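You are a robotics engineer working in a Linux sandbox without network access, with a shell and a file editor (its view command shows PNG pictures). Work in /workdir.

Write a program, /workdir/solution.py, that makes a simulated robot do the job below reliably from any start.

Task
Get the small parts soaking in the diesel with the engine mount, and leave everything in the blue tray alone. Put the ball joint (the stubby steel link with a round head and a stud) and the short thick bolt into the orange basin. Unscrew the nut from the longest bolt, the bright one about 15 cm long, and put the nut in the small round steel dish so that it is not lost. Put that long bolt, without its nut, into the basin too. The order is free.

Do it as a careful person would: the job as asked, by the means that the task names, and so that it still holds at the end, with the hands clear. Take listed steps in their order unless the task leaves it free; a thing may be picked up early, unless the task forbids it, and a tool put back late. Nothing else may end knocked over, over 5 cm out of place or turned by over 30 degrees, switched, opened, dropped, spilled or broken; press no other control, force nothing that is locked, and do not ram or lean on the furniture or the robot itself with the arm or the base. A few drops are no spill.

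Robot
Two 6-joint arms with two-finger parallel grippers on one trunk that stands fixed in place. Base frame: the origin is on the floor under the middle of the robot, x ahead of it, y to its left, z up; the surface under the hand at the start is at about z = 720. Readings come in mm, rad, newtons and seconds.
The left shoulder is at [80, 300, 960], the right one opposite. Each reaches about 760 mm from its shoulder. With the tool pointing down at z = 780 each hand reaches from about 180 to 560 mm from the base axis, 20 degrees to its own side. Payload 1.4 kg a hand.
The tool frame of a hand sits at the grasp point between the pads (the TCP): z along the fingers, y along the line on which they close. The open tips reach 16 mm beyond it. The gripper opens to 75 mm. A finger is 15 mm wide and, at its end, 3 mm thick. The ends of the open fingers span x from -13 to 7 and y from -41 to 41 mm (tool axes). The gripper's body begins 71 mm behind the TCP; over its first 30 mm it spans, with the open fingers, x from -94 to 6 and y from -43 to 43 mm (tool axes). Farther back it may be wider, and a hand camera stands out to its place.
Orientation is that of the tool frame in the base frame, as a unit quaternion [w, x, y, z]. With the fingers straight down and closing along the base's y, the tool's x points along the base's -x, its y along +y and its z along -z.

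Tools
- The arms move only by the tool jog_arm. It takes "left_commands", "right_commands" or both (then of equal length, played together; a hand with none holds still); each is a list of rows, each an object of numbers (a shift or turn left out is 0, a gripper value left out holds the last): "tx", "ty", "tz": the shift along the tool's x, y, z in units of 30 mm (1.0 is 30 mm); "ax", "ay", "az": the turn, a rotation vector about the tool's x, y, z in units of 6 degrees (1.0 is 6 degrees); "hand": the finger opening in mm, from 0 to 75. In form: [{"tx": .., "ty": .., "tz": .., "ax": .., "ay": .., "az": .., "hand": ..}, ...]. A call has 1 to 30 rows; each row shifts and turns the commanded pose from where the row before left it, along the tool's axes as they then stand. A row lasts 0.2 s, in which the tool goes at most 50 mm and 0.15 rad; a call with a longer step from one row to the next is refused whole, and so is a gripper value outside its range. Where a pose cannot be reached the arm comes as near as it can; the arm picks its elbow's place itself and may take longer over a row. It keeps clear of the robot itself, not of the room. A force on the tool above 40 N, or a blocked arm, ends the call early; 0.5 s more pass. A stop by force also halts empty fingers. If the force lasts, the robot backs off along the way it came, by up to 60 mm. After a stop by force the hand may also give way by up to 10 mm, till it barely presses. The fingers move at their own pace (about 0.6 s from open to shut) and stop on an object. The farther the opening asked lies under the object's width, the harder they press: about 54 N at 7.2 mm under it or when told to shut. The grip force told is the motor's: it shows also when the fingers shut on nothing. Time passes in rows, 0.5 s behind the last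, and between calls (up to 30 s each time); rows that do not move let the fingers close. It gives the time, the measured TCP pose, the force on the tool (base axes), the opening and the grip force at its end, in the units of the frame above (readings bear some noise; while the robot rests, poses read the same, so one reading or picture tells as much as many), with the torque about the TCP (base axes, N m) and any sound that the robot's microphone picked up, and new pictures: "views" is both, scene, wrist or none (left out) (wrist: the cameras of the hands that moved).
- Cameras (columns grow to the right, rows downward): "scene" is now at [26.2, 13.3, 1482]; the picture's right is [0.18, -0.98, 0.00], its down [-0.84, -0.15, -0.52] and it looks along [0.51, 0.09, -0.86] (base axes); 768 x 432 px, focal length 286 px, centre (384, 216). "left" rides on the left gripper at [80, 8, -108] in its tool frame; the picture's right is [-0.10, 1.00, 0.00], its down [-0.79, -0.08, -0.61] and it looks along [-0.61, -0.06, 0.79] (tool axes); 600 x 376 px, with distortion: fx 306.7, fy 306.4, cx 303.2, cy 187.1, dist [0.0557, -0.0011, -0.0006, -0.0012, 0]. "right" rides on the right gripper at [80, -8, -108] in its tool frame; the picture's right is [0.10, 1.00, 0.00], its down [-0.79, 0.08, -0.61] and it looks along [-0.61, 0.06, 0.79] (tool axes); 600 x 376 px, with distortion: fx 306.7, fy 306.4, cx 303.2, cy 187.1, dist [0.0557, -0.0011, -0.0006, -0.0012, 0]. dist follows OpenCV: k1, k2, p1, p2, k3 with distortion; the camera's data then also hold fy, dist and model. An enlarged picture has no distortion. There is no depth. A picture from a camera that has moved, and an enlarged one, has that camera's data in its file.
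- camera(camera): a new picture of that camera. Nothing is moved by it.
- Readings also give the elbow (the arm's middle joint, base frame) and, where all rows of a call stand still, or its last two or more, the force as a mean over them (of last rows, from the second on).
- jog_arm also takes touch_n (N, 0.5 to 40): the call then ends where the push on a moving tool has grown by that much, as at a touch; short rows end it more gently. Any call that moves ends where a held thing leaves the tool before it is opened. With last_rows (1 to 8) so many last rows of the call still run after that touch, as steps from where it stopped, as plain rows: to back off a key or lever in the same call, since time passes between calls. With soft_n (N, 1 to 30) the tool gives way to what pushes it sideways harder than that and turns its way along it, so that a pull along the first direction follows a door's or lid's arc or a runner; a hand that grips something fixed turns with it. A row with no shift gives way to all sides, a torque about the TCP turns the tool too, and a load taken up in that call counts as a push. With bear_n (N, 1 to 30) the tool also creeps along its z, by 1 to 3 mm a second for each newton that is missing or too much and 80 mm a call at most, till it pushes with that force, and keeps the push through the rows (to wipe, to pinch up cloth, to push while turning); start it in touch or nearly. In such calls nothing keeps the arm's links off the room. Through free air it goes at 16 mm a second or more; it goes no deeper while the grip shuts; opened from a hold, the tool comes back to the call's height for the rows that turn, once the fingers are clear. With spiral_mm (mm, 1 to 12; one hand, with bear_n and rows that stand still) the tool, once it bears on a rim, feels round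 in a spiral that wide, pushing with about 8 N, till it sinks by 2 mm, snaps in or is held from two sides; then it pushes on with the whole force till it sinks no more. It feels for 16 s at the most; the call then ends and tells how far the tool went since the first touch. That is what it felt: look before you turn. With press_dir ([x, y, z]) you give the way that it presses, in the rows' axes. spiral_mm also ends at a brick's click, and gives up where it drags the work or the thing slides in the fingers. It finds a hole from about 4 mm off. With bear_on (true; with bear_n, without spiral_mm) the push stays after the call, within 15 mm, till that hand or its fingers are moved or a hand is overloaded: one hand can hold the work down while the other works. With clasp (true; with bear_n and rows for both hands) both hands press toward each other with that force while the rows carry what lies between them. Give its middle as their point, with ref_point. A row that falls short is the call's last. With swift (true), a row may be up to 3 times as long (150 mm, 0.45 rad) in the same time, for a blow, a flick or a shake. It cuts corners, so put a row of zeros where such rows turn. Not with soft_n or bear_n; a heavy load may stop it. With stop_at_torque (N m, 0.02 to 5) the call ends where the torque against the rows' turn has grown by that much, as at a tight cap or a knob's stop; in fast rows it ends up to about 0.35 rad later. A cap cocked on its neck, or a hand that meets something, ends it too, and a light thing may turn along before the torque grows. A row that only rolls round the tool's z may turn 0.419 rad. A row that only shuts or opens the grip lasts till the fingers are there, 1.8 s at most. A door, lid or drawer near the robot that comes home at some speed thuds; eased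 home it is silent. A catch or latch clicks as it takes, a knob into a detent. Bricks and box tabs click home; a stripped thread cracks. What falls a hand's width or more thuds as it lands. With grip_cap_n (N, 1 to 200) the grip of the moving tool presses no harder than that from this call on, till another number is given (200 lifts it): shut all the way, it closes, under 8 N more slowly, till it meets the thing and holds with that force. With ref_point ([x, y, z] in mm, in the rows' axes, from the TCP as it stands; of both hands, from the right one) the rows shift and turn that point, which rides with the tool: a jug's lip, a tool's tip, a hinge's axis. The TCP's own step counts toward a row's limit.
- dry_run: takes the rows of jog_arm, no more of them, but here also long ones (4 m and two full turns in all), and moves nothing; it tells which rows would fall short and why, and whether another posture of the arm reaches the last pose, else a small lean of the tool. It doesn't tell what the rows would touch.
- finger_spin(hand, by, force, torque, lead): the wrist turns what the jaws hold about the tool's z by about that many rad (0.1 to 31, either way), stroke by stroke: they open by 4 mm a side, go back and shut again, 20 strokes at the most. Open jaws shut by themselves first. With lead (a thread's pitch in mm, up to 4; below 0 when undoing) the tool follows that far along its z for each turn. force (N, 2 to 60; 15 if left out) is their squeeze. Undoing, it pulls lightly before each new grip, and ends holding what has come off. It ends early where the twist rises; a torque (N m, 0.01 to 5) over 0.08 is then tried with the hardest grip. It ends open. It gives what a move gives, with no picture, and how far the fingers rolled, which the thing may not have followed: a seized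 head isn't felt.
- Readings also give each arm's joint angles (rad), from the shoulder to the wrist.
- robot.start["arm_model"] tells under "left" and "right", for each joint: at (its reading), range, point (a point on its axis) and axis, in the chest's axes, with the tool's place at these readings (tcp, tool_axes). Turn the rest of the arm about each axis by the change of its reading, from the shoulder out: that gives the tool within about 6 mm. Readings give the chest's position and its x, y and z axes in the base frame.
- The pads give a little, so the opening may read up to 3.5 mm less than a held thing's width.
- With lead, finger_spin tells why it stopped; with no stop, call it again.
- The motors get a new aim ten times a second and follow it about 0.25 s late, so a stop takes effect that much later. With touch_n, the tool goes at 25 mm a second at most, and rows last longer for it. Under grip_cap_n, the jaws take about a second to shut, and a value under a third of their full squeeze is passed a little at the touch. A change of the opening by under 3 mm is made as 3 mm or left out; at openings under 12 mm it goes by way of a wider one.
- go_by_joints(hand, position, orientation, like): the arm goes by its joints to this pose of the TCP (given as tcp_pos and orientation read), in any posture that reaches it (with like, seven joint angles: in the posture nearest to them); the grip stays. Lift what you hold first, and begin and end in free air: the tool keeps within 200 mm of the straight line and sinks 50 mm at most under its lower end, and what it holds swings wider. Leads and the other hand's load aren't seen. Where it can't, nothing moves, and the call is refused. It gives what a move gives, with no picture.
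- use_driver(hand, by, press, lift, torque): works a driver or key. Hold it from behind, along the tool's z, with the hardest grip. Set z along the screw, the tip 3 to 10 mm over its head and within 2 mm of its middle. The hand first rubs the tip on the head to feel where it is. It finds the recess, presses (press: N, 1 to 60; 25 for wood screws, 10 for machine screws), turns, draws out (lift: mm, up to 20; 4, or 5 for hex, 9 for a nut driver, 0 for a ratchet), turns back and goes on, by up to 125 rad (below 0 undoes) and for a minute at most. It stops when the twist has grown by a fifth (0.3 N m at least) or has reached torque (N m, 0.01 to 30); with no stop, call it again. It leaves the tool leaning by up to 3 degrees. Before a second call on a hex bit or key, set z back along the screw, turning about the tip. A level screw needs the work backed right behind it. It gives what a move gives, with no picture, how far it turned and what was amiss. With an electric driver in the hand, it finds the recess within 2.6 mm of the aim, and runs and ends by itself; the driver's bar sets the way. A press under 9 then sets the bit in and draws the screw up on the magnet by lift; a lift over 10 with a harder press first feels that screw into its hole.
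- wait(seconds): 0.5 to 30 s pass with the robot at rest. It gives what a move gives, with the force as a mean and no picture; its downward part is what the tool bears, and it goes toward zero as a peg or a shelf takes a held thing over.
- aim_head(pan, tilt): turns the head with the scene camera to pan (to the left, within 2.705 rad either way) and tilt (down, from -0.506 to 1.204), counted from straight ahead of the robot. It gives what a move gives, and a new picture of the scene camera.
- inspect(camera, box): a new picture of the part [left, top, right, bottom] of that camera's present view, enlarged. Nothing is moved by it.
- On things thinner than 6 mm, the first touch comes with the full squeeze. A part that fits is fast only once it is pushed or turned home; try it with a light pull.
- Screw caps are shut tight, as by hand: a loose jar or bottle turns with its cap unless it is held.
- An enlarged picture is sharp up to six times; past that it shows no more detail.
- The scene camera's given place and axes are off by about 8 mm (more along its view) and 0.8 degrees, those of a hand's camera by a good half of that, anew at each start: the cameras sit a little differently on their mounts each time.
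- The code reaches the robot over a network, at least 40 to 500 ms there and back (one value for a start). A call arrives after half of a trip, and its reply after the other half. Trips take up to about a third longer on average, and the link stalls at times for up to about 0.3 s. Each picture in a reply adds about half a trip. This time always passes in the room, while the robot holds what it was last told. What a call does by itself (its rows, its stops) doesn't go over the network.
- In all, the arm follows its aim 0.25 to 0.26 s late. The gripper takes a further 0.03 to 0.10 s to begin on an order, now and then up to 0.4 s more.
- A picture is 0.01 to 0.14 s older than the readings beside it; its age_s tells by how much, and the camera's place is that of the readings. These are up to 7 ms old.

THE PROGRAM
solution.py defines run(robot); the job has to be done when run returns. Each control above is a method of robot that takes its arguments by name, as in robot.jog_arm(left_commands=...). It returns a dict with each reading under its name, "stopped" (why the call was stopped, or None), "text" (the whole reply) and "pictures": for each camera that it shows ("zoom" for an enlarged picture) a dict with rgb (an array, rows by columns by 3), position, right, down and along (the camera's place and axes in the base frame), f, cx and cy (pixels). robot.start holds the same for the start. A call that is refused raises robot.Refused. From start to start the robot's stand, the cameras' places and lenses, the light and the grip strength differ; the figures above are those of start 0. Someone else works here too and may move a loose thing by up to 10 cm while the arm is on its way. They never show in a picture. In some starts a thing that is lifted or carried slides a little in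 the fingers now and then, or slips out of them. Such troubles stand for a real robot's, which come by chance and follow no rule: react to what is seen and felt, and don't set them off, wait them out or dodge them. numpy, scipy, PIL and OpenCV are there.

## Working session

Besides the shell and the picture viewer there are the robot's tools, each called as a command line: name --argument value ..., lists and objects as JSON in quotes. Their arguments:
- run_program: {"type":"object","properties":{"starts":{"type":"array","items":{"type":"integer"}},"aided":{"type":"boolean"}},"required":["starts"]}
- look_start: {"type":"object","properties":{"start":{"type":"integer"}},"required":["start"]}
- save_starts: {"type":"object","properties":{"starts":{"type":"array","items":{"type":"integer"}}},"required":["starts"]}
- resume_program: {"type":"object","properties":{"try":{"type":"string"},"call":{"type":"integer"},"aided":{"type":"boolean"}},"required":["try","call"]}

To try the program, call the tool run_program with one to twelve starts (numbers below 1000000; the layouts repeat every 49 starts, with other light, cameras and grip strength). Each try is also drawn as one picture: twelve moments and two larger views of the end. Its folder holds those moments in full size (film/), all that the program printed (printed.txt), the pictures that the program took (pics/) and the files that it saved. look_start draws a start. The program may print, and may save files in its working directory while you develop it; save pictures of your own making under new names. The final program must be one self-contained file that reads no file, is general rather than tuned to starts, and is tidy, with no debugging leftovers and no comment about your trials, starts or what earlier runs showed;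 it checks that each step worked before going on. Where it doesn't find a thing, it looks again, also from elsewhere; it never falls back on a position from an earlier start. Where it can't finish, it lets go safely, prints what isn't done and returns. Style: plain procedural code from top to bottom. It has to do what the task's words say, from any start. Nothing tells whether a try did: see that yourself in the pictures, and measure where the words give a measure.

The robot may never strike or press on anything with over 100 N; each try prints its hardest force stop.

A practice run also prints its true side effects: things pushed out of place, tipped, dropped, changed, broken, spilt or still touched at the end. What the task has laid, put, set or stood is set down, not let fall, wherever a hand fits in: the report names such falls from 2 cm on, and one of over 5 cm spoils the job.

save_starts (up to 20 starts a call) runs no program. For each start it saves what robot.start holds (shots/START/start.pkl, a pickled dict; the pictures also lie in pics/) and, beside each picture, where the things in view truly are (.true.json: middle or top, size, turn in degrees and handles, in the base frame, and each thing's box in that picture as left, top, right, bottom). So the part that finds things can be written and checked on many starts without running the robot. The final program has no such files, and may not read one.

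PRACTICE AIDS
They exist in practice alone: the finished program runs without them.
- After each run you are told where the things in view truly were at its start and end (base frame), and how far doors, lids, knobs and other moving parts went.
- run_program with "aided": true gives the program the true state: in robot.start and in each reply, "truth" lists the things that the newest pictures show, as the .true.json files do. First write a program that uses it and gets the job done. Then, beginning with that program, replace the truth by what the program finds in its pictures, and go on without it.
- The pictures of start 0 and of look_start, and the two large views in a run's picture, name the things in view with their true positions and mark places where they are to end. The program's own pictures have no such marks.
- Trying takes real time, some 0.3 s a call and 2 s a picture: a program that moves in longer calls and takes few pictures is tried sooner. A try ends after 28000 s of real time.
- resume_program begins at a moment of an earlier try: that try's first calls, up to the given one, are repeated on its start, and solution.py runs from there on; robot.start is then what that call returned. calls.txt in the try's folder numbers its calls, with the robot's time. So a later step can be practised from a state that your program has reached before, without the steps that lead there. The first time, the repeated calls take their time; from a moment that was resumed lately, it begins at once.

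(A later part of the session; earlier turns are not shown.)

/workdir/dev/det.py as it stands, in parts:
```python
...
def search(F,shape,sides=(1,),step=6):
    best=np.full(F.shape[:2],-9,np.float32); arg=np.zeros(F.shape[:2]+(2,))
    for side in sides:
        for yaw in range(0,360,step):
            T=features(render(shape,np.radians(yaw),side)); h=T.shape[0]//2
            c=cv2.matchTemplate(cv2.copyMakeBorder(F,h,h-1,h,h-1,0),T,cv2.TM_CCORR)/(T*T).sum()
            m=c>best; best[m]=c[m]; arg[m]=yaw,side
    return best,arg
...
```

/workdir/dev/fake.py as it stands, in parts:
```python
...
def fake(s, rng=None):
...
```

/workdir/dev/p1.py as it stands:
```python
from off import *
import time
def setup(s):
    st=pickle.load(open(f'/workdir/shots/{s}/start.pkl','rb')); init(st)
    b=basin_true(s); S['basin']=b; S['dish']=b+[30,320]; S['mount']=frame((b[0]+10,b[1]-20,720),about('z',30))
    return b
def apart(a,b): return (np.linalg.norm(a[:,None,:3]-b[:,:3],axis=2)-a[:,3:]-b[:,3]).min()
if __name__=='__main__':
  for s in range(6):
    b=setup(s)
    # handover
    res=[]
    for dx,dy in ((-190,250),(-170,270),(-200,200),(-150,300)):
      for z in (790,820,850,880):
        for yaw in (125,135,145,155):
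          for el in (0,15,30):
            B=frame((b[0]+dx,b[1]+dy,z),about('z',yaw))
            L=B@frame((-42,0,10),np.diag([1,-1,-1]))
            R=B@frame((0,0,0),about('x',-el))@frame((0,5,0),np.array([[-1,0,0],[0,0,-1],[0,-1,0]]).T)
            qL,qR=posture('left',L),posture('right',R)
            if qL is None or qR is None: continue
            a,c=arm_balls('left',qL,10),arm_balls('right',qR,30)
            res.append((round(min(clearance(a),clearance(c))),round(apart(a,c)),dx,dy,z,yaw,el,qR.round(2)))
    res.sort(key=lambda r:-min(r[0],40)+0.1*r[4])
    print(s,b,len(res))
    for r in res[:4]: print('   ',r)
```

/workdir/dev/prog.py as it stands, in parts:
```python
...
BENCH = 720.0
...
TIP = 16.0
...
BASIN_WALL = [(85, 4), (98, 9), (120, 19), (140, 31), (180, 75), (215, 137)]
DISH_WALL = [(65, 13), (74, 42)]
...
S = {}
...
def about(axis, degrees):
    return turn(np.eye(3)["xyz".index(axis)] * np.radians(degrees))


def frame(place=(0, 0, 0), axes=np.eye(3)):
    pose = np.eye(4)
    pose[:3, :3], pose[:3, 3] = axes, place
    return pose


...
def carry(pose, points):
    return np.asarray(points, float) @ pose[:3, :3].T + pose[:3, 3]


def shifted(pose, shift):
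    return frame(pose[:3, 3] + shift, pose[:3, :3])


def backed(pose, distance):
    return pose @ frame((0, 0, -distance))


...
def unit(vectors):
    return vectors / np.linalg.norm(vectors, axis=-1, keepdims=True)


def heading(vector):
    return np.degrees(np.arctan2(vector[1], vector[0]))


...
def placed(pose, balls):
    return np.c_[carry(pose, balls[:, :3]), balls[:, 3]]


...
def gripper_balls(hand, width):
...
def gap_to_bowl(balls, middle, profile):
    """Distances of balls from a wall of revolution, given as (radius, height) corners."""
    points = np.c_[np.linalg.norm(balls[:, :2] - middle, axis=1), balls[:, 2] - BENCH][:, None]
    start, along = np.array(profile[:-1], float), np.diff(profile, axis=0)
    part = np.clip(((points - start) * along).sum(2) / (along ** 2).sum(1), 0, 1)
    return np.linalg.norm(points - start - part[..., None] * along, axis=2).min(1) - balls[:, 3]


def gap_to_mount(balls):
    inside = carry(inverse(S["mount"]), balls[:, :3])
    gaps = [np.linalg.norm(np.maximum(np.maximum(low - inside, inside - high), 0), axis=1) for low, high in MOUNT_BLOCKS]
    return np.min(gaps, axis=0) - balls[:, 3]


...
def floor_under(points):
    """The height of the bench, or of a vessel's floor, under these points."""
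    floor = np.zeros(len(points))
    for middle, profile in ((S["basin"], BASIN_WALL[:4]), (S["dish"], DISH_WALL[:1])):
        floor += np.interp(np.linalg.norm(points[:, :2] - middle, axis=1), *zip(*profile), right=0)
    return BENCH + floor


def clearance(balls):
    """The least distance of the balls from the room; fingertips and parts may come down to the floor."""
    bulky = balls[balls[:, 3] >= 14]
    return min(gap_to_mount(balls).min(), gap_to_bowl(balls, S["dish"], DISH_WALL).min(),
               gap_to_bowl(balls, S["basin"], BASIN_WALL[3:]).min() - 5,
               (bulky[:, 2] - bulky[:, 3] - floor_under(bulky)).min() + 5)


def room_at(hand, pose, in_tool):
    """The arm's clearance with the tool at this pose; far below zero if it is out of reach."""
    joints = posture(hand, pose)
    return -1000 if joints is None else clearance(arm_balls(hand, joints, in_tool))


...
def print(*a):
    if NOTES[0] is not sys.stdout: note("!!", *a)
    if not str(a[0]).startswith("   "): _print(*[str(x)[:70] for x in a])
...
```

```bash
cd /workdir; for s in 174 161 162 173; do echo "== $s"; grep -vE "basin|dish|mount|checkpoint|longest|bolt nut|long bolt" runs/030_start$s/notes.txt | cut -c1-170 | head -$([ $s = 174 ] && echo 70 || echo 46) | tail -n +3; done
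```

```text
== 174
[100] short bolt score 0.88 at [ 439. -220.  727.] yaw 176.67 roll 0 next 0.51
[100] ball joint score 0.59 at [ 526. -302.  731.] yaw 183.33 roll 0 next 0.52
[100] grasp right short bolt merit 16.4 gap 20 z [ 0.41 -0.02 -0.91] y [0.06 1.   0.  ] grip [ 7.92  0.   11.06]
[150] short bolt score 0.81 at [ 436. -219.  727.] yaw 180.0 roll 0 next 0
[150]    truth thick short bolt [509.0, -166.0, 727.0] -92.0
[160] above grasp [ 0.45  0.12 -0.22] [-1.7, -0.5, 0.7]
[161] at grasp [ 0.66  0.07 -0.32] [-2.4, -0.1, 1.9]
[162] gripped short bolt 0.0 [-1.15  0.1  -0.52] [-2.9, 0.4, 0.9]
[162] !! the right hand missed the short bolt
[170] short bolt score 0.58 at [ 509. -165.  727.] yaw 180.0 roll 0 next 0.53
[170] grasp right short bolt merit -14.82 gap 15.56 z [ 0.77  0.16 -0.61] y [0.22 0.84 0.5 ] grip [26.25  6.62 11.47]
[193] short bolt score 0.6 at [ 525. -165.  727.] yaw 170.0 roll 0 next 0
[200] above grasp [ 1.03  0.37 -1.  ] [-2.0, 0.5, 2.2]
[201] at grasp [ 0.57  0.39 -2.64] [-3.8, -0.3, 4.3]
[201]    truth thick short bolt [510.0, -164.0, 727.0] -105.0
[203] gripped short bolt 0.0 [-0.38  0.37 -1.81] [-1.5, 1.0, 3.1]
[203] !! the right hand missed the short bolt
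[217] short bolt score 0.59 at [ 510. -163.  727.] yaw 166.67 roll 0 next 0.53
[217] grasp right short bolt merit -15.49 gap 14.88 z [ 0.79 -0.02 -0.61] y [0.41 0.76 0.5 ] grip [26.25  6.62 11.47]
[237] short bolt score 0.57 at [ 522. -165.  727.] yaw 153.33 roll 0 next 0
[246] above grasp [ 0.6   0.65 -1.59] [-2.5, -0.5, 3.6]
[247] at grasp [ 0.97  0.28 -2.96] [-4.3, 0.4, 5.9]
[247]    truth thick short bolt [512.0, -163.0, 727.0] -110.0
[248] gripped short bolt 0.0 [ 1.17  0.35 -2.57] [-1.8, -0.2, 3.6]
[248] !! the right hand missed the short bolt
[262] grasp right ball joint merit 18.2 gap 20 z [ 0.21  0.01 -0.98] y [-0.06  1.    0.  ] grip [41.47 -0.    6.9 ]
[272] ball joint score 0.55 at [ 523. -299.  731.] yaw 190.0 roll 0 next 0
[278] above grasp [ 1.1   0.26 -0.19] [-3.9, -1.7, 0.8]
[279] at grasp [ 0.18  0.2  -0.88] [-4.1, -0.3, 1.1]
[280] gripped ball joint 17.3 [-0.71  0.41 -0.77] [-0.8, -0.1, 1.4]
[280]    truth ball joint [499.0, -302.0, 743.0] -92.0
[282] release right ball joint gap 12.52 middle [ 654.77 -106.39  747.85] top 757.86 axis [ 0.49 -0.85  0.17] z [ 0.27  0.21 -0.94] away [-0.27 -0.21  0.94]
[282]    truth ball joint [586.0, -182.0, 933.0] 0.0
[294]    truth ball joint [622.0, -135.0, 826.0] 24.0
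[297]    truth ball joint [643.0, -119.0, 751.0] 24.0
[300]    truth ball joint [646.0, -117.0, 741.0] 24.0
[302] at release [ 0.7   0.16 -0.3 ]
[302]    truth ball joint [652.0, -117.0, 736.0] 28.0
[316] short bolt score 0.57 at [ 512. -161.  727.] yaw 163.33 roll 0 next 0.52
[316] grasp right short bolt merit -16.83 gap 4.17 z [ 0.36  0.34 -0.87] y [0.63 0.59 0.5 ] grip [ 3.    6.85 11.86]
[333] short bolt score 0.43 at [ 503. -166.  727.] yaw 120.0 roll 0 next 0
[333] !! the short bolt is not where it was
[341] short bolt score 0.57 at [ 511. -161.  727.] yaw 163.33 roll 0 next 0.51
[341] grasp right short bolt merit -16.19 gap 4.81 z [ 0.36  0.34 -0.87] y [0.63 0.59 0.5 ] grip [ 3.    6.85 11.86]
[363] above grasp [0.06 0.18 1.2 ] [-3.7, -0.1, 2.2]
[364] at grasp [ 0.35  0.26 -5.12] [-4.3, -1.7, 6.0]
[364]    truth thick short bolt [516.0, -158.0, 727.0] -125.0
[366] gripped short bolt 0.0 [-1.37 -0.18 -4.73] [-2.1, -1.4, 3.8]
[366] !! the right hand missed the short bolt
[374] short bolt score 0.57 at [ 515. -158.  727.] yaw 143.33 roll 0 next 0.54
[374] grasp right short bolt merit -15.39 gap 7.86 z [ 0.34  0.43 -0.84] y [0.8  0.34 0.5 ] grip [-0.87  7.22 12.5 ]
[388] short bolt score 0.48 at [ 505. -161.  727.] yaw 113.33 roll 0 next 0
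[388] !! the short bolt is not where it was
[396] !! ['short bolt']
[396] !! real 1048 cpu 125 MB 295
== 161
[140] short bolt score 0.86 at [ 340. -221.  727.] yaw 176.67 roll 0 next 0.52
[140] ball joint score 0.61 at [ 428. -303.  731.] yaw 183.33 roll 0 next 0.52
[140] grasp right short bolt merit 13.4 gap 20 z [ 0.39 -0.13 -0.91] y [0.31 0.95 0.  ] grip [ 7.92  0.   11.06]
[191]    truth thick short bolt [331.0, -315.0, 727.0] -87.0
[198] short bolt score 0.7 at [ 332. -313.  727.] yaw 176.67 roll 0 next 0
[198] !! the short bolt is not where it was
[209] short bolt score 0.84 at [ 332. -316.  727.] yaw 176.67 roll 0 next 0.61
[209] grasp right short bolt merit 20.0 gap 20 z [ 0.  0. -1.] y [0.06 1.   0.  ] grip [ 3. -0. 10.]
[225] short bolt score 0.84 at [ 331. -314.  727.] yaw 183.33 roll 0 next 0
[234] above grasp [ 1.38 -0.15  0.75] [-2.2, 0.0, 1.3]
[235] at grasp [ 1.04 -0.35 -0.28] [-1.0, -0.1, 0.2]
[235]    truth thick short bolt [331.0, -317.0, 727.0] -93.0
[237] gripped short bolt 8.6 [ 1.16 -0.33 -0.38] [-0.7, 0.5, 2.3]
[237]    truth thick short bolt [328.0, -316.0, 746.0] -93.0
[239] release right short bolt gap 15 middle [ 597.82 -135.96  738.81] top 742.45 axis [ 0.49 -0.85  0.17] z [ 0.38  0.03 -0.93] away [-0.38 -0.03  0.93]
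[239]    truth thick short bolt [509.0, -239.0, 962.0] 23.0
[252]    truth thick short bolt [564.0, -144.0, 820.0] 32.0
[254]    truth thick short bolt [590.0, -137.0, 750.0] 32.0
[258]    truth thick short bolt [594.0, -136.0, 748.0] 33.0
[259]    truth thick short bolt [597.0, -136.0, 737.0] 33.0
[261] at release [ 0.82 -1.35 -0.17]
[261]    truth thick short bolt [599.0, -135.0, 735.0] 31.0
[275] grasp right ball joint merit 18.2 gap 20 z [ 0.21  0.01 -0.98] y [-0.06  1.    0.  ] grip [41.47 -0.    6.9 ]
[293] ball joint score 0.57 at [ 424. -299.  731.] yaw 190.0 roll 0 next 0
[300] above grasp [ 0.02 -0.64  0.53] [-2.2, -0.1, 0.9]
[301] at grasp [ 0.16 -0.63  0.31] [-2.4, 0.3, 0.9]
[302] gripped ball joint 17.4 [-0.25 -0.9   0.29] [-3.2, -0.4, 1.3]
[302]    truth ball joint [400.0, -302.0, 748.0] -92.0
[304] release right ball joint gap 14.5 middle [ 554.77 -105.39  742.13] top 749.07 axis [ 0.49 -0.85  0.17] z [-0.02  0.03 -1.  ] away [ 0.02 -0.03  1.  ]
[304]    truth ball joint [462.0, -402.0, 730.0] -148.0
[304] !!    STOPPED jog_arm stopped in row 8 (right hand): the held thing left the tool; the commanded pose is now the measured one
[312] !! the right hand was stopped: stopped in row 8 (right hand): the held thing left the tool; the commanded pose is now the measured one
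[315] !! the ball joint has slipped from the right hand
[321] ball joint score 0.53 at [ 451. -383.  731.] yaw 293.33 roll 180 next 0.39
[321] grasp right ball joint merit 17.0 gap 20 z [-0. -0. -1.] y [-0.99 -0.14  0.  ] grip [40. -0. -6.]
[343] ball joint score 0.45 at [ 454. -384.  731.] yaw 296.67 roll 180 next 0
[353] above grasp [-0.17 -0.39  0.56] [0.7, 0.0, 2.0]
[354] at grasp [ 2.17 -0.68  2.21] [-3.3, 0.7, 0.7]
[354]    truth ball joint [460.0, -403.0, 730.0] -152.0
[356] gripped ball joint 17.7 [ 1.72 -0.3   2.02] [-2.2, 0.0, 0.7]
[356]    truth ball joint [453.0, -401.0, 743.0] -152.0
[358] release right ball joint gap 14.5 middle [ 554.77 -105.39  740.35] top 740.35 axis [-0.5   0.87  0.  ] z [ 0.  0. -1.] away [-0. -0.  1.]
[358] travel right 45 60 top 959.0
[358]    truth ball joint [468.0, -292.0, 909.0] 135.0
== 162
[89] short bolt score 0.87 at [ 440. -220.  727.] yaw 176.67 roll 0 next 0.53
[89] ball joint score 0.59 at [ 527. -302.  731.] yaw 183.33 roll 0 next 0.52
[89] grasp right short bolt merit 16.4 gap 20 z [ 0.41 -0.02 -0.91] y [0.06 1.   0.  ] grip [ 7.92  0.   11.06]
[136] short bolt score 0.81 at [ 437. -220.  727.] yaw 180.0 roll 0 next 0
[142] above grasp [ 1.01 -0.55 -0.19] [-3.1, 0.3, 1.6]
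[143] at grasp [ 0.5  -0.65 -0.78] [-2.9, -0.2, 2.1]
[143]    truth thick short bolt [440.0, -218.0, 727.0] -93.0
[144] gripped short bolt 7.8 [ 0.11 -0.84 -1.09] [-3.3, 0.1, 2.0]
[144]    truth thick short bolt [434.0, -219.0, 744.0] -93.0
[145] release right short bolt gap 15 middle [ 698.82 -135.96  739.99] top 743.63 axis [-0.49  0.85 -0.17] z [ 0.66 -0.24 -0.71] away [-0.36  0.13  0.92]
[145]    truth thick short bolt [634.0, -317.0, 728.0] -110.0
[145] !!    STOPPED jog_arm stopped in row 16 (right hand): the held thing left the tool; the commanded pose is now the measured one
[145] !!    SOUND ['heard: thud, thud']
[155] !! the right hand was stopped: stopped in row 16 (right hand): the held thing left the tool; the commanded pose is now the measured one
[155]    truth thick short bolt [632.0, -320.0, 727.0] -110.0
[157] !! the short bolt has slipped from the right hand
[163] short bolt score 0.83 at [ 633. -319.  727.] yaw 160.0 roll 0 next 0.61
[163] grasp right short bolt merit 11.4 gap 20 z [ 0.44  0.01 -0.9 ] y [0.34 0.93 0.17] grip [ 8.51  2.15 12.19]
[175] short bolt score 0.77 at [ 635. -319.  727.] yaw 166.67 roll 0 next 0
[182] above grasp [ 0.34 -0.31 -0.28] [-8.9, -0.9, 2.5]
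[183] at grasp [ 0.31 -0.31 -3.6 ] [-8.8, 0.1, 2.8]
[185] gripped short bolt 7.8 [ 0.23 -0.51 -3.3 ] [-8.4, -0.4, 2.6]
[185]    truth thick short bolt [620.0, -320.0, 731.0] -111.0
[186] release right short bolt gap 15 middle [ 698.82 -135.96  739.99] top 743.63 axis [-0.49  0.85 -0.17] z [ 0.66 -0.24 -0.71] away [-0.36  0.13  0.92]
[186]    truth thick short bolt [665.0, -120.0, 823.0] -146.0
[198]    truth thick short bolt [665.0, -123.0, 815.0] -147.0
[199]    truth thick short bolt [689.0, -136.0, 741.0] -148.0
[201]    truth thick short bolt [692.0, -135.0, 743.0] -147.0
[202]    truth thick short bolt [694.0, -134.0, 746.0] -147.0
[203]    truth thick short bolt [699.0, -135.0, 739.0] -147.0
[205] at release [-1.26 -0.69 -3.46]
[205]    truth thick short bolt [698.0, -118.0, 731.0] -123.0
[216] ball joint score 0.59 at [ 529. -306.  731.] yaw 176.67 roll 0 next 0.54
[216] grasp right ball joint merit 20.0 gap 20 z [ 0.  0. -1.] y [0.06 1.   0.  ] grip [40.  0.  6.]
[233] ball joint score 0.55 at [ 528. -303.  731.] yaw 183.33 roll 0 next 0
[239] above grasp [ 0.25 -0.65 -0.99] [-2.5, -0.7, 1.4]
[240] at grasp [-0.35 -0.45 -1.59] [-0.4, -0.7, 2.1]
[242] gripped ball joint 17.4 [ 0.43 -0.76 -0.6 ] [-0.6, 0.1, 1.9]
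[242]    truth ball joint [500.0, -302.0, 738.0] -100.0
[243] release right ball joint gap 15 middle [ 655.77 -105.39  747.85] top 757.86 axis [ 0.49 -0.85  0.17] z [ 0.38  0.03 -0.93] away [-0.38 -0.03  0.93]
[243]    truth ball joint [554.0, -226.0, 948.0] 9.0
[257]    truth ball joint [607.0, -119.0, 816.0] 23.0
[260]    truth ball joint [614.0, -116.0, 818.0] 23.0
[262]    truth ball joint [612.0, -115.0, 820.0] 23.0
== 173
[119] short bolt score 0.86 at [ 339. -220.  727.] yaw 176.67 roll 0 next 0.51
[119] ball joint score 0.61 at [ 426. -302.  731.] yaw 183.33 roll 0 next 0.53
[119] grasp right short bolt merit 13.4 gap 20 z [ 0.4   0.08 -0.91] y [-0.2   0.98  0.  ] grip [ 7.92  0.   11.06]
[164]    truth thick short bolt [366.0, -169.0, 727.0] -97.0
[171] short bolt score 0.5 at [ 359. -173.  727.] yaw 173.33 roll 0 next 0
[171] !! the short bolt is not where it was
[178] short bolt score 0.85 at [ 365. -169.  727.] yaw 170.0 roll 0 next 0.49
[178] grasp right short bolt merit 2.13 gap 18.13 z [ 0.22  0.26 -0.94] y [0.6  0.72 0.34] grip [ 3.    4.28 11.77]
[192] short bolt score 0.76 at [ 365. -167.  727.] yaw 173.33 roll 0 next 0
[200] above grasp [-1.56  0.39 -1.05] [-0.6, -0.9, 2.9]
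[201] at grasp [-2.47  0.07 -3.51] [-1.6, -1.1, 5.0]
[202] gripped short bolt 7.8 [-1.98 -0.57 -2.53] [-2.7, 0.0, 3.8]
[202]    truth thick short bolt [363.0, -152.0, 727.0] 71.0
[202] !!    STOPPED jog_arm stopped in row 5 (right hand): the held thing left the tool; the commanded pose is now the measured one
[205] !! the right hand was stopped: stopped in row 5 (right hand): the held thing left the tool; the commanded pose is now the measured one
[206] !! the short bolt has slipped from the right hand
[212] short bolt score 0.79 at [ 363. -152.  727.] yaw 150.0 roll 0 next 0.44
[212] grasp right short bolt merit 4.0 gap 20 z [ 0.3   0.17 -0.94] y [0.81 0.47 0.34] grip [ 3.    4.28 11.77]
[226] short bolt score 0.7 at [ 361. -150.  727.] yaw 153.33 roll 0 next 0
[234] above grasp [-1.88 -0.4  -0.34] [-2.5, -0.1, 1.2]
[235] at grasp [-1.47 -1.03 -2.75] [-2.1, -2.8, 6.0]
[235]    truth thick short bolt [367.0, -152.0, 727.0] 38.0
[237] gripped short bolt 7.8 [-2.69 -1.85 -2.23] [-1.2, -1.8, 2.8]
[237]    truth thick short bolt [360.0, -154.0, 746.0] 38.0
[238] release right short bolt gap 15 middle [ 598.82 -137.96  738.45] top 742.09 axis [ 0.49 -0.85  0.17] z [ 0.38  0.03 -0.93] away [-0.38 -0.03  0.93]
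[238] travel right 45 60 top 952.89
[238]    truth thick short bolt [400.0, -271.0, 887.0] 117.0
[249]    truth thick short bolt [552.0, -171.0, 854.0] -152.0
[256]    truth thick short bolt [565.0, -143.0, 818.0] -149.0
[257]    truth thick short bolt [593.0, -134.0, 748.0] -149.0
[260]    truth thick short bolt [594.0, -136.0, 747.0] -149.0
[261]    truth thick short bolt [600.0, -135.0, 737.0] -149.0
[262] at release [-0.78 -0.69 -2.04]
[275] grasp right ball joint merit 18.2 gap 20 z [ 0.21  0.01 -0.98] y [-0.06  1.    0.  ] grip [41.47 -0.    6.9 ]
[282] ball joint score 0.58 at [ 423. -300.  731.] yaw 190.0 roll 0 next 0
[291] above grasp [0.5  0.31 1.16] [-0.9, -0.3, 1.0]
[292] at grasp [-0.18  0.32 -0.11] [-1.9, 0.1, 1.2]
[294] gripped ball joint 17.2 [-0.17  0.42 -0.01] [-1.9, -0.2, 1.1]
[294]    truth ball joint [402.0, -302.0, 749.0] -94.0
[295] release right ball joint gap 14.5 middle [ 555.77 -107.39  742.13] top 749.07 axis [ 0.49 -0.85  0.17] z [-0.02  0.03 -1.  ] away [ 0.   -0.01  1.  ]
[295]    truth ball joint [531.0, -153.0, 896.0] 9.0
[305]    truth ball joint [544.0, -119.0, 829.0] 20.0
[307]    truth ball joint [547.0, -118.0, 755.0] 20.0
[309]    truth ball joint [546.0, -117.0, 752.0] 20.0
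```

```bash
cd /workdir; cat dev/g1.py; sed -n 1,60p dev/fake.py; ls runs/030_start174/
```

```text
from fake import *
import fake as F
s=int(sys.argv[1]); name=sys.argv[2]
out=[]
prog.note=lambda *a: out.append(a)
for r,a in [(100,a) for a in range(-15,106,15)]+[(70,a) for a in range(0,91,30)]:
    b,W=fake(s); prog.plan_way=PW
    W[name]=shifted(W[name],(r*np.cos(np.radians(a)),r*np.sin(np.radians(a)),0)); S['lying']=dict(W); del S['lying']['long bolt']; S['to do']=[name]
    if name=='ball joint': del S['lying']['short bolt']
    out.clear(); err=''; t=time.time()
    try:
        next_step(name); next_step(name)
    except Setback as e: err=str(e)+' '+str(S['held']['right'])
    g=[o for o in out if o[0]=='grasp']; rel=[o for o in out if o[0]=='release']
    print(r,a,'R',round(np.linalg.norm(W[name][:2,3]-b)),*([g[0][1],'merit %.0f gap %.0f'%(g[0][4],g[0][6]),g[0][8],g[0][10],'grip %.0f'%g[0][12][0]] if g else []),[o[2] for o in out if o[0]=='travel'],'rel z %.0f gap %.0f'%(rel[0][6][2],rel[0][4]) if rel else '',err,round(time.time()-t))
from p1 import *
import sys
WID={'long bolt':8.4,'bare bolt':8.4,'short bolt':8.4,'ball joint':15,'nut':16.5}
PW=prog.plan_way
def fake(s, rng=None):
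    S.clear(); b=setup(s); S["reading"]=dict(S['reading']); S['reading']['clock']=0
    S.update({"to do": ["long bolt", "short bolt", "ball joint"], "in hand": {}, "first place": {}, "laid": [], "missed": [], "doubted": np.eye(4), "delivered": set(), "last survey": None})
    S['aim']={h:read_pose(h) for h in HANDS}
    W={'long bolt':frame((*(b+[-213,270]),728.5),about('z',180)),'short bolt':frame((*(b+[-251,-170]),727),about('z',180)),'ball joint':frame((*(b+[-161,-252]),731),about('z',180))}
    def follow(hand,poses,pace,grip=None,swift=False):
        q=joints_of(hand); a=read_pose(hand)
        for p in poses:
            n=int(max(distance(a,p)/30,degrees_between(a,p)/8))+1
            for k in range(1,n+1):
                q2=posture(hand,nudged(a,change_between(a,p)*k/n),q,0.0)
                if q2 is None: print('   !!! unreachable on path',hand,p[:3,3]); continue
                q=q2
            a=p
        S['reading'][hand+'_joint angles']=q; S['reading'][hand+'_tcp_pos']=a[:3,3]
        x,y,z,w=Rotation.from_matrix(a[:3,:3]).as_quat(); S['reading'][hand+'_orientation']=[w,x,y,z]; S['aim'][hand]=a
        if grip is not None:
            S["reading"][hand+"_gripper_width"]=max(grip,WID.get(S["held"][hand],8.4) if grip!=14 and grip!=7 else 16.5)
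    prog.follow=follow
    def pw(hand,a,b_,m,r):
        t=time.time(); w=PW(hand,a,b_,m,r); import sys
        if w is not None and S['held'][hand]:
            P=np.array([carry(chain(hand,q)[0]@S['in hand'][hand],(0,0,0)) for q in w]); print('   load',S['held'][hand],'from edge',round(P[0,0]-b[0]+292),round(P[:,0].min()-b[0]+292),'top',round(P[:,2].max()))
        m<45 and print('   way',hand,sys._getframe(2).f_code.co_name,m,None if w is None else (len(w),round(max(chain(hand,q)[0][2,3] for q in w))),round(time.time()-t,1)); return w
    prog.plan_way=pw
    prog.look=lambda *a,**k:None
    prog.find_basin=lambda:True; prog.find_dish=lambda *a:True
    prog.find_part=lambda name,*a,**k:(0.9,W[name])
    prog.survey=lambda:None
    prog.locate=lambda n,t:W[n]; S['lying']=dict(W); prog.still_there=lambda *a:True
    prog.nut_in_dish=lambda:True; prog.new_in_basin=lambda *a:True
    for h in HANDS: follow(h,[parking_pose(h)],1)
    return b,W
if __name__=='__main__':
  for s in map(int,sys.argv[1:]):
    b,W=fake(s); print('-----',s,b); t=time.time()
    try:
        while S['to do']: next_step(S['to do'][0])
    except Setback as e: print('SETBACK',e)
    print(time.time()-t)
S_s101.pkl
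S_s128.pkl
S_s149.pkl
S_s159.pkl
S_s170.pkl
S_s187.pkl
S_s212.pkl
S_s230.pkl
S_s75.pkl
calls.txt
film
film.png
log.pkl
notes.txt
pics
printed.txt
solution.py
```

```bash
cd /workdir; python3 - <<'EOF'
import re, glob, numpy as np
# every move of a loose part by the other worker seen so far
seen = {}
for f in sorted(glob.glob("runs/0[0-3]*_start*/notes.txt")):
    t = open(f).read(); s = int(f.split("start")[1].split("/")[0])
    b = re.search(r"truth wash basin \[([-\d.]+), ([-\d.]+)", t)
    if not b: continue
    b = np.array(b.groups(), float)
    for name in ("thick short bolt", "ball joint", "longest bolt", "steel parts dish"):
        m = re.findall(r"truth %s \[([-\d.]+), ([-\d.]+), ([-\d.]+)\] ([-\d.]+)" % name, t)
        if len(m) > 1:
            a, c = np.array(m[0], float), np.array(m[1], float)
            if abs(a[2] - c[2]) < 1.5 and np.linalg.norm(a[:2] - c[:2]) > 25:
                seen[s, name] = (f.split("/")[1], (c[:2] - a[:2]).tolist(), round(np.linalg.norm(c[:2] - a[:2])), "r", round(np.linalg.norm(c[:2] - b)), "turn", c[3] - a[3])
for k, v in sorted(seen.items()): print(k, *v)
EOF
```

```text
(5, 'thick short bolt') 020_start5 [22.0, -53.0] 57 r 320 turn -4.0
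(8, 'thick short bolt') 020_start8 [42.0, -31.0] 52 r 290 turn 2.0
(9, 'thick short bolt') 020_start9 [44.0, 62.0] 76 r 233 turn -4.0
(10, 'thick short bolt') 020_start10 [54.0, -34.0] 64 r 284 turn 2.0
(11, 'thick short bolt') 020_start11 [50.0, -13.0] 52 r 272 turn 0.0
(13, 'thick short bolt') 020_start13 [15.0, -62.0] 64 r 331 turn -2.0
(18, 'thick short bolt') 021_start18 [46.0, 25.0] 52 r 251 turn -2.0
(34, 'thick short bolt') 026_start34 [19.0, -47.0] 51 r 318 turn 2.0
(161, 'thick short bolt') 030_start161 [-8.0, -95.0] 95 r 371 turn 3.0
(173, 'thick short bolt') 030_start173 [27.0, 51.0] 58 r 254 turn -7.0
(174, 'thick short bolt') 030_start174 [70.0, 54.0] 88 r 215 turn -2.0
```

```bash
cd /workdir; cat dev/p1.py | head -30; cat > dev/g2.py <<'EOF'
from fake import *
s=int(sys.argv[1]); b,W=fake(s); print(b)
name="short bolt"
def grasp_for(lying,grip,skew,pitch,lean,swing=0):
    axes = about("z", heading(lying[:, 0]) + skew + swing) @ about("x", 180 + lean) @ about("y", -pitch)
    g = frame(carry(lying,(grip,0,0)),axes) @ frame((0,0,-10))
    along = about("z",skew)@lying[:3,0]
    up = unit(np.cross(axes[:,1],along)); up*=np.sign(up[2])
    tips=np.array([(x, y, TIP) for x in (-5, 6) for y in (-8, 8)])
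    return shifted(g, up*(BENCH+0.5-carry(g,tips)[:,2].min())/up[2])
for r,a in [(100,34),(100,10),(100,60),(88,38),(76,55),(58,62),(100,80)]:
    lying=shifted(W[name],(r*np.cos(np.radians(a)),r*np.sin(np.radians(a)),0))
    print("move",r,a,"R",round(np.linalg.norm(lying[:2,3]-b)))
    for lean in (0,8,15,22,30):
        line_=[]
        for skew in (0,15,30,45):
            best=(-99,)
            for pitch in (0,12,24,36,45,50,54):
              for grip in (3,10):
                for sl in {lean,-lean}:
                  for ss in {skew,-skew}:
                    g=grasp_for(lying,grip,ss,pitch,sl)
                    f=gripper_balls("right",24)
                    gap=clearance(placed(g,f))
                    if gap>best[0]:
                        gap=min(gap,room_at("right",g,f),room_at("right",backed(g,60),f))
                        best=max(best,(gap,pitch,grip))
            line_.append("sk%d: %4.0f %s"%(skew,best[0],best[1:]))
        print("  lean",lean,*["%-22s"%l for l in line_])
EOF
cd dev; python3 g2.py 3; python3 g2.py 0 | head -14
```

```text
from off import *
import time
def setup(s):
    st=pickle.load(open(f'/workdir/shots/{s}/start.pkl','rb')); init(st)
    b=basin_true(s); S['basin']=b; S['dish']=b+[30,320]; S['mount']=frame((b[0]+10,b[1]-20,720),about('z',30))
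    return b
def apart(a,b): return (np.linalg.norm(a[:,None,:3]-b[:,:3],axis=2)-a[:,3:]-b[:,3]).min()
if __name__=='__main__':
  for s in range(6):
    b=setup(s)
    # handover
    res=[]
    for dx,dy in ((-190,250),(-170,270),(-200,200),(-150,300)):
      for z in (790,820,850,880):
        for yaw in (125,135,145,155):
          for el in (0,15,30):
            B=frame((b[0]+dx,b[1]+dy,z),about('z',yaw))
            L=B@frame((-42,0,10),np.diag([1,-1,-1]))
            R=B@frame((0,0,0),about('x',-el))@frame((0,5,0),np.array([[-1,0,0],[0,0,-1],[0,-1,0]]).T)
            qL,qR=posture('left',L),posture('right',R)
            if qL is None or qR is None: continue
            a,c=arm_balls('left',qL,10),arm_balls('right',qR,30)
            res.append((round(min(clearance(a),clearance(c))),round(apart(a,c)),dx,dy,z,yaw,el,qR.round(2)))
    res.sort(key=lambda r:-min(r[0],40)+0.1*r[4])
    print(s,b,len(res))
    for r in res[:4]: print('   ',r)
[690. -50.]
move 100 34 R 203
  lean 0 sk0:  -13 (54, 10)     sk15:   -6 (54, 10)    sk30:   -4 (54, 10)    sk45:   -4 (54, 10)   
  lean 8 sk0:   -9 (54, 10)     sk15:   -5 (54, 10)    sk30:   -2 (54, 10)    sk45:   -4 (54, 10)   
  lean 15 sk0:   -4 (54, 10)     sk15:   -4 (54, 10)    sk30:   -3 (54, 10)    sk45:   -3 (54, 10)   
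  lean 22 sk0:   -3 (50, 10)     sk15:   -1 (50, 10)    sk30:    0 (50, 10)    sk45:    0 (50, 10)   
  lean 30 sk0:    4 (50, 10)     sk15:    6 (45, 10)    sk30:   11 (45, 10)    sk45:   14 (45, 10)   
move 100 10 R 216
  lean 0 sk0:   -8 (54, 10)     sk15:   -4 (54, 10)    sk30:   -1 (50, 10)    sk45:    4 (50, 10)   
  lean 8 sk0:   -4 (54, 10)     sk15:   -3 (54, 10)    sk30:    0 (50, 10)    sk45:    2 (50, 10)   
  lean 15 sk0:    0 (50, 10)     sk15:    1 (50, 10)    sk30:    1 (50, 10)    sk45:    0 (50, 10)   
  lean 22 sk0:    5 (50, 10)     sk15:    6 (45, 10)    sk30:    8 (45, 10)    sk45:    8 (0, 10)    
  lean 30 sk0:   15 (45, 10)     sk15:   15 (45, 3)     sk30:   20 (36, 10)    sk45:   23 (36, 10)   
move 100 60 R 218
  lean 0 sk0:   -1 (50, 10)     sk15:    5 (50, 10)    sk30:    4 (50, 10)    sk45:   -2 (50, 10)   
  lean 8 sk0:    1 (50, 10)     sk15:    6 (50, 10)    sk30:    6 (50, 10)    sk45:    0 (50, 10)   
  lean 15 sk0:    4 (50, 10)     sk15:    4 (50, 10)    sk30:    4 (50, 10)    sk45:    4 (50, 10)   
  lean 22 sk0:    5 (50, 10)     sk15:    5 (45, 10)    sk30:    8 (45, 10)    sk45:   11 (45, 10)   
  lean 30 sk0:    9 (45, 10)     sk15:   15 (45, 10)    sk30:   15 (45, 3)     sk45:   21 (36, 10)   
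move 88 38 R 215
  lean 0 sk0:   -4 (54, 10)     sk15:   -1 (50, 10)    sk30:    5 (50, 10)    sk45:   -0 (50, 10)   
  lean 8 sk0:   -4 (50, 10)     sk15:   -1 (50, 10)    sk30:    3 (50, 10)    sk45:    0 (50, 10)   
  lean 15 sk0:    1 (50, 10)     sk15:    1 (50, 10)    sk30:    1 (50, 10)    sk45:    1 (50, 10)   
  lean 22 sk0:    5 (50, 10)     sk15:    5 (50, 10)    sk30:    7 (45, 10)    sk45:    9 (45, 10)   
  lean 30 sk0:   11 (45, 10)     sk15:   15 (45, 10)    sk30:   16 (36, 10)    sk45:   22 (36, 10)   
move 76 55 R 234
  lean 0 sk0:    7 (50, 10)     sk15:    9 (45, 10)    sk30:   12 (45, 10)    sk45:    7 (50, 3)    
  lean 8 sk0:    8 (50, 10)     sk15:   10 (45, 10)    sk30:   11 (45, 10)    sk45:    9 (50, 3)    
  lean 15 sk0:   10 (45, 10)     sk15:   11 (45, 10)    sk30:   12 (45, 10)    sk45:   13 (45, 10)   
  lean 22 sk0:   16 (45, 10)     sk15:   18 (45, 10)    sk30:   18 (45, 10)    sk45:   22 (36, 10)   
  lean 30 sk0:   15 (45, 3)      sk15:   22 (36, 10)    sk30:   30 (36, 10)    sk45:   36 (36, 10)   
move 58 62 R 253
  lean 0 sk0:   20 (45, 10)     sk15:   20 (45, 10)    sk30:   20 (45, 3)     sk45:   20 (45, 10)   
  lean 8 sk0:   20 (45, 10)     sk15:   22 (45, 10)    sk30:   22 (45, 10)    sk45:   22 (45, 10)   
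  lean 15 sk0:   19 (45, 3)      sk15:   23 (45, 10)    sk30:   23 (45, 10)    sk45:   27 (36, 10)   
  lean 22 sk0:   22 (36, 10)     sk15:   28 (36, 10)    sk30:   34 (36, 10)    sk45:   39 (36, 10)   
  lean 30 sk0:   31 (36, 10)     sk15:   36 (36, 10)    sk30:   39 (24, 10)    sk45:   48 (12, 10)   
move 100 80 R 244
  lean 0 sk0:   16 (45, 10)     sk15:   20 (45, 10)    sk30:   18 (45, 10)    sk45:   12 (45, 10)   
  lean 8 sk0:   17 (45, 10)     sk15:   21 (45, 10)    sk30:   18 (45, 10)    sk45:   15 (45, 10)   
  lean 15 sk0:   19 (45, 10)     sk15:   19 (45, 10)    sk30:   20 (45, 10)    sk45:   21 (45, 10)   
  lean 22 sk0:   18 (45, 3)      sk15:   20 (45, 10)    sk30:   23 (45, 10)    sk45:   28 (36, 10)   
  lean 30 sk0:   18 (36, 10)     sk15:   26 (36, 10)    sk30:   34 (36, 10)    sk45:   36 (36, 3)    
[ 590. -100.]
move 100 34 R 203
  lean 0 sk0:  -13 (54, 10)     sk15:   -6 (54, 10)    sk30:   -4 (54, 10)    sk45:   -4 (54, 10)   
  lean 8 sk0:   -9 (54, 10)     sk15:   -5 (54, 10)    sk30:   -2 (54, 10)    sk45:   -4 (54, 10)   
  lean 15 sk0:   -4 (54, 10)     sk15:   -4 (54, 10)    sk30:   -3 (54, 10)    sk45:   -3 (54, 10)   
  lean 22 sk0:   -3 (50, 10)     sk15:   -1 (50, 10)    sk30:    0 (50, 10)    sk45:    0 (50, 10)   
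  lean 30 sk0:    4 (50, 10)     sk15:    6 (45, 10)    sk30:   11 (45, 10)    sk45:   14 (45, 10)   
move 100 10 R 216
  lean 0 sk0:   -8 (54, 10)     sk15:   -4 (54, 10)    sk30:   -1 (50, 10)    sk45:    4 (50, 10)   
  lean 8 sk0:   -4 (54, 10)     sk15:   -3 (54, 10)    sk30:    0 (50, 10)    sk45:    2 (50, 10)   
  lean 15 sk0:    0 (50, 10)     sk15:    1 (50, 10)    sk30:    1 (50, 10)    sk45:    0 (50, 10)   
  lean 22 sk0:    5 (50, 10)     sk15:    6 (45, 10)    sk30:    8 (45, 10)    sk45:    8 (0, 10)    
  lean 30 sk0:   15 (45, 10)     sk15:   15 (45, 3)     sk30:   20 (36, 10)    sk45:   23 (36, 10)   
move 100 60 R 218
```

```bash
cd /workdir; cat > dev/g3.py <<'EOF'
from fake import *
name="short bolt"
def grasp_for(lying,grip,skew,pitch,lean,swing=0):
    axes = about("z", heading(lying[:, 0]) + skew + swing) @ about("x", 180 + lean) @ about("y", -pitch)
    g = frame(carry(lying,(grip,0,0)),axes) @ frame((0,0,-10))
    along = about("z",skew)@lying[:3,0]
    up = unit(np.cross(axes[:,1],along)); up*=np.sign(up[2])
    tips=np.array([(x, y, TIP) for x in (-5, 6) for y in (-8, 8)])
    return shifted(g, up*(BENCH+0.5-carry(g,tips)[:,2].min())/up[2])
def clearance(balls):
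    bulky = balls[balls[:, 3] >= 14]
    above, beyond = bulky[:, 2] - floor_under(bulky), S["basin"][0] - 292 - bulky[:, 0]
    d = np.where(beyond > 0, np.hypot(beyond, np.maximum(above, 0)), above)
    return min(gap_to_mount(balls).min(), gap_to_bowl(balls, S["dish"], DISH_WALL).min(),
               gap_to_bowl(balls, S["basin"], BASIN_WALL[3:]).min() - 5, (d - bulky[:, 3]).min() + 5)
prog.clearance=clearance
for s in map(int,sys.argv[1:]):
  b,W=fake(s); print(b)
  for r,a in [(100,34),(100,10),(100,60),(88,38),(76,55)]:
    lying=shifted(W[name],(r*np.cos(np.radians(a)),r*np.sin(np.radians(a)),0))
    print("move",r,a,"R",round(np.linalg.norm(lying[:2,3]-b)))
    for skew in (-15,0,15,30):
        line_=[]
        for pitch in (45,52,58,64,70,76):
            g=grasp_for(lying,3,skew,pitch,0)
            f=gripper_balls("right",30)
            line_.append("%d: %3.0f/%5.0f/%5.0f"%(pitch,clearance(placed(g,f)),room_at("right",g,f),room_at("right",backed(g,60),f)))
        print("  skew %3d"%skew,*line_,sep=" | ")
EOF
cd dev; python3 g3.py 3 0
```

```text
[690. -50.]
move 100 34 R 203
  skew -15 | 45: -22/  -22/  -12 | 52: -19/  -19/   -2 | 58: -17/  -17/    8 | 64: -13/  -13/   18 | 70:  -3/   -3/   31 | 76:   5/    5/   37
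  skew   0 | 45: -20/  -20/   -3 | 52: -19/  -19/   11 | 58: -13/  -13/   22 | 64:  -3/   -3/   35 | 70:   7/    7/   48 | 76:   8/-1000/-1000
  skew  15 | 45: -22/  -22/    7 | 52: -15/  -15/   22 | 58:  -5/   -5/   34 | 64:   6/    5/   47 | 70:   5/    5/-1000 | 76:   1/-1000/-1000
  skew  30 | 45: -19/  -19/   15 | 52:  -8/   -8/   30 | 58:  -7/   -7/   43 | 64:  -9/   -9/   39 | 70: -12/  -12/-1000 | 76: -16/-1000/-1000
move 100 10 R 216
  skew -15 | 45: -22/  -22/  -11 | 52: -21/  -21/   -2 | 58: -17/  -17/    7 | 64:  -9/   -9/   16 | 70:  -6/   -6/   28 | 76: -11/  -11/-1000
  skew   0 | 45: -19/  -19/    1 | 52: -17/  -17/   13 | 58:  -9/   -9/   24 | 64:   0/    0/   35 | 70:  -3/   -3/-1000 | 76:  -8/-1000/-1000
  skew  15 | 45: -19/  -19/   12 | 52: -10/  -10/   26 | 58:  -5/   -5/   38 | 64:  -7/   -7/   46 | 70: -10/  -10/-1000 | 76: -15/-1000/-1000
  skew  30 | 45: -14/  -14/   22 | 52:  -3/   -3/   36 | 58: -15/  -15/   34 | 64: -31/  -31/   24 | 70: -48/  -48/   22 | 76: -64/-1000/-1000
move 100 60 R 218
  skew -15 | 45: -21/  -21/    9 | 52: -12/  -12/   22 | 58:  -3/   -3/   33 | 64:   7/    7/   45 | 70:  17/   17/   54 | 76:  22/   22/   44
  skew   0 | 45: -16/  -16/   19 | 52:  -4/   -4/   33 | 58:   6/    6/   46 | 64:  16/   16/   59 | 70:  27/   27/   59 | 76:  22/-1000/-1000
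  skew  15 | 45:  -9/   -9/   28 | 52:   3/    3/   42 | 58:  13/   13/   56 | 64:  24/   24/   65 | 70:  29/-1000/-1000 | 76:  22/-1000/-1000
  skew  30 | 45:  -9/   -9/   27 | 52:   2/    3/   42 | 58:  13/   13/   55 | 64:  24/   24/   63 | 70:  21/-1000/-1000 | 76:  17/-1000/-1000
move 88 38 R 215
  skew -15 | 45: -19/  -19/   -1 | 52: -18/  -18/   11 | 58: -10/  -10/   21 | 64:  -1/   -1/   32 | 70:   8/    8/   44 | 76:  18/   18/   37
  skew   0 | 45: -20/  -20/   10 | 52: -11/  -11/   24 | 58:  -2/   -2/   36 | 64:   8/    8/   48 | 70:  19/   19/-1000 | 76:  21/-1000/-1000
  skew  15 | 45: -15/  -15/   20 | 52:  -4/   -4/   34 | 58:   6/    6/   47 | 64:  17/   17/   61 | 70:  19/-1000/-1000 | 76:  14/-1000/-1000
  skew  30 | 45:  -8/   -8/   28 | 52:   3/    3/   43 | 58:   6/    6/   56 | 64:   5/    5/   52 | 70:   2/    2/-1000 | 76:  -2/-1000/-1000
move 76 55 R 234
  skew -15 | 45: -10/  -10/   20 | 52:  -0/   -0/   32 | 58:   8/    8/   44 | 64:  18/   18/   55 | 70:  28/   28/   56 | 76:  22/   22/-1000
  skew   0 | 45:  -4/   -4/   31 | 52:   7/    7/   45 | 58:  17/   17/   58 | 64:  27/   27/   71 | 70:  29/   29/-1000 | 76:  22/-1000/-1000
  skew  15 | 45:   3/    3/   40 | 52:  14/   14/   55 | 58:  25/   25/   69 | 64:  35/   35/   66 | 70:  29/-1000/-1000 | 76:  22/-1000/-1000
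  skew  30 | 45:   7/    7/   44 | 52:  19/   19/   60 | 58:  29/   29/   74 | 64:  30/   30/   63 | 70:  28/-1000/-1000 | 76:  22/-1000/-1000
[ 590. -100.]
move 100 34 R 203
  skew -15 | 45: -22/  -22/  -12 | 52: -19/  -19/   -2 | 58: -17/  -17/    8 | 64: -13/  -13/   18 | 70:  -3/-1000/-1000 | 76:   5/-1000/-1000
  skew   0 | 45: -20/  -20/   -3 | 52: -19/  -19/   11 | 58: -13/  -13/   22 | 64:  -3/-1000/-1000 | 70:   7/-1000/-1000 | 76:   8/-1000/-1000
  skew  15 | 45: -22/  -22/    7 | 52: -15/  -15/   22 | 58:  -5/   -5/   34 | 64:   6/-1000/-1000 | 70:   5/-1000/-1000 | 76:   1/-1000/-1000
  skew  30 | 45: -19/  -19/   15 | 52:  -8/   -8/   30 | 58:  -7/   -7/   43 | 64:  -9/-1000/-1000 | 70: -12/-1000/-1000 | 76: -16/-1000/-1000
move 100 10 R 216
  skew -15 | 45: -22/  -22/  -11 | 52: -21/  -21/   -2 | 58: -17/  -17/    7 | 64:  -9/   -9/   16 | 70:  -6/-1000/-1000 | 76: -11/-1000/-1000
  skew   0 | 45: -19/  -19/    1 | 52: -17/  -17/   13 | 58:  -9/   -9/   24 | 64:   0/-1000/-1000 | 70:  -3/-1000/-1000 | 76:  -8/-1000/-1000
  skew  15 | 45: -19/  -19/   12 | 52: -10/  -10/   26 | 58:  -5/   -5/   38 | 64:  -7/-1000/-1000 | 70: -10/-1000/-1000 | 76: -15/-1000/-1000
  skew  30 | 45: -14/  -14/   22 | 52:  -3/   -3/   36 | 58: -15/  -15/   34 | 64: -31/  -31/   24 | 70: -48/-1000/-1000 | 76: -64/-1000/-1000
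move 100 60 R 218
  skew -15 | 45: -21/  -21/    9 | 52: -12/  -12/   22 | 58:  -3/   -3/   33 | 64:   7/-1000/-1000 | 70:  17/-1000/-1000 | 76:  22/-1000/-1000
  skew   0 | 45: -16/  -16/   19 | 52:  -4/   -5/-1000 | 58:   6/    6/-1000 | 64:  16/-1000/-1000 | 70:  27/-1000/-1000 | 76:  22/-1000/-1000
  skew  15 | 45:  -9/   -9/   28 | 52:   3/    3/   42 | 58:  13/-1000/-1000 | 64:  24/-1000/-1000 | 70:  29/-1000/-1000 | 76:  22/-1000/-1000
  skew  30 | 45:  -9/   -9/   27 | 52:   2/    2/   42 | 58:  13/   13/-1000 | 64:  24/-1000/-1000 | 70:  21/-1000/-1000 | 76:  17/-1000/-1000
move 88 38 R 215
  skew -15 | 45: -19/  -19/   -1 | 52: -18/  -18/   11 | 58: -10/  -10/   21 | 64:  -1/   -1/   32 | 70:   8/-1000/-1000 | 76:  18/-1000/-1000
  skew   0 | 45: -20/  -20/   10 | 52: -11/  -11/   24 | 58:  -2/   -2/   36 | 64:   8/-1000/-1000 | 70:  19/-1000/-1000 | 76:  21/-1000/-1000
  skew  15 | 45: -15/  -15/   20 | 52:  -4/   -4/   34 | 58:   6/    6/-1000 | 64:  17/-1000/-1000 | 70:  19/-1000/-1000 | 76:  14/-1000/-1000
  skew  30 | 45:  -8/   -8/   28 | 52:   3/    3/   43 | 58:   6/    6/   56 | 64:   5/-1000/-1000 | 70:   2/-1000/-1000 | 76:  -2/-1000/-1000
move 76 55 R 234
  skew -15 | 45: -10/  -10/   20 | 52:  -0/   -0/-1000 | 58:   8/    8/-1000 | 64:  18/-1000/-1000 | 70:  28/-1000/-1000 | 76:  22/-1000/-1000
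  skew   0 | 45:  -4/   -4/-1000 | 52:   7/    7/-1000 | 58:  17/   17/-1000 | 64:  27/-1000/-1000 | 70:  29/-1000/-1000 | 76:  22/-1000/-1000
  skew  15 | 45:   3/    3/   40 | 52:  14/   14/-1000 | 58:  25/-1000/-1000 | 64:  35/-1000/-1000 | 70:  29/-1000/-1000 | 76:  22/-1000/-1000
  skew  30 | 45:   7/    7/   44 | 52:  19/   19/-1000 | 58:  29/-1000/-1000 | 64:  30/-1000/-1000 | 70:  28/-1000/-1000 | 76:  22/-1000/-1000
```

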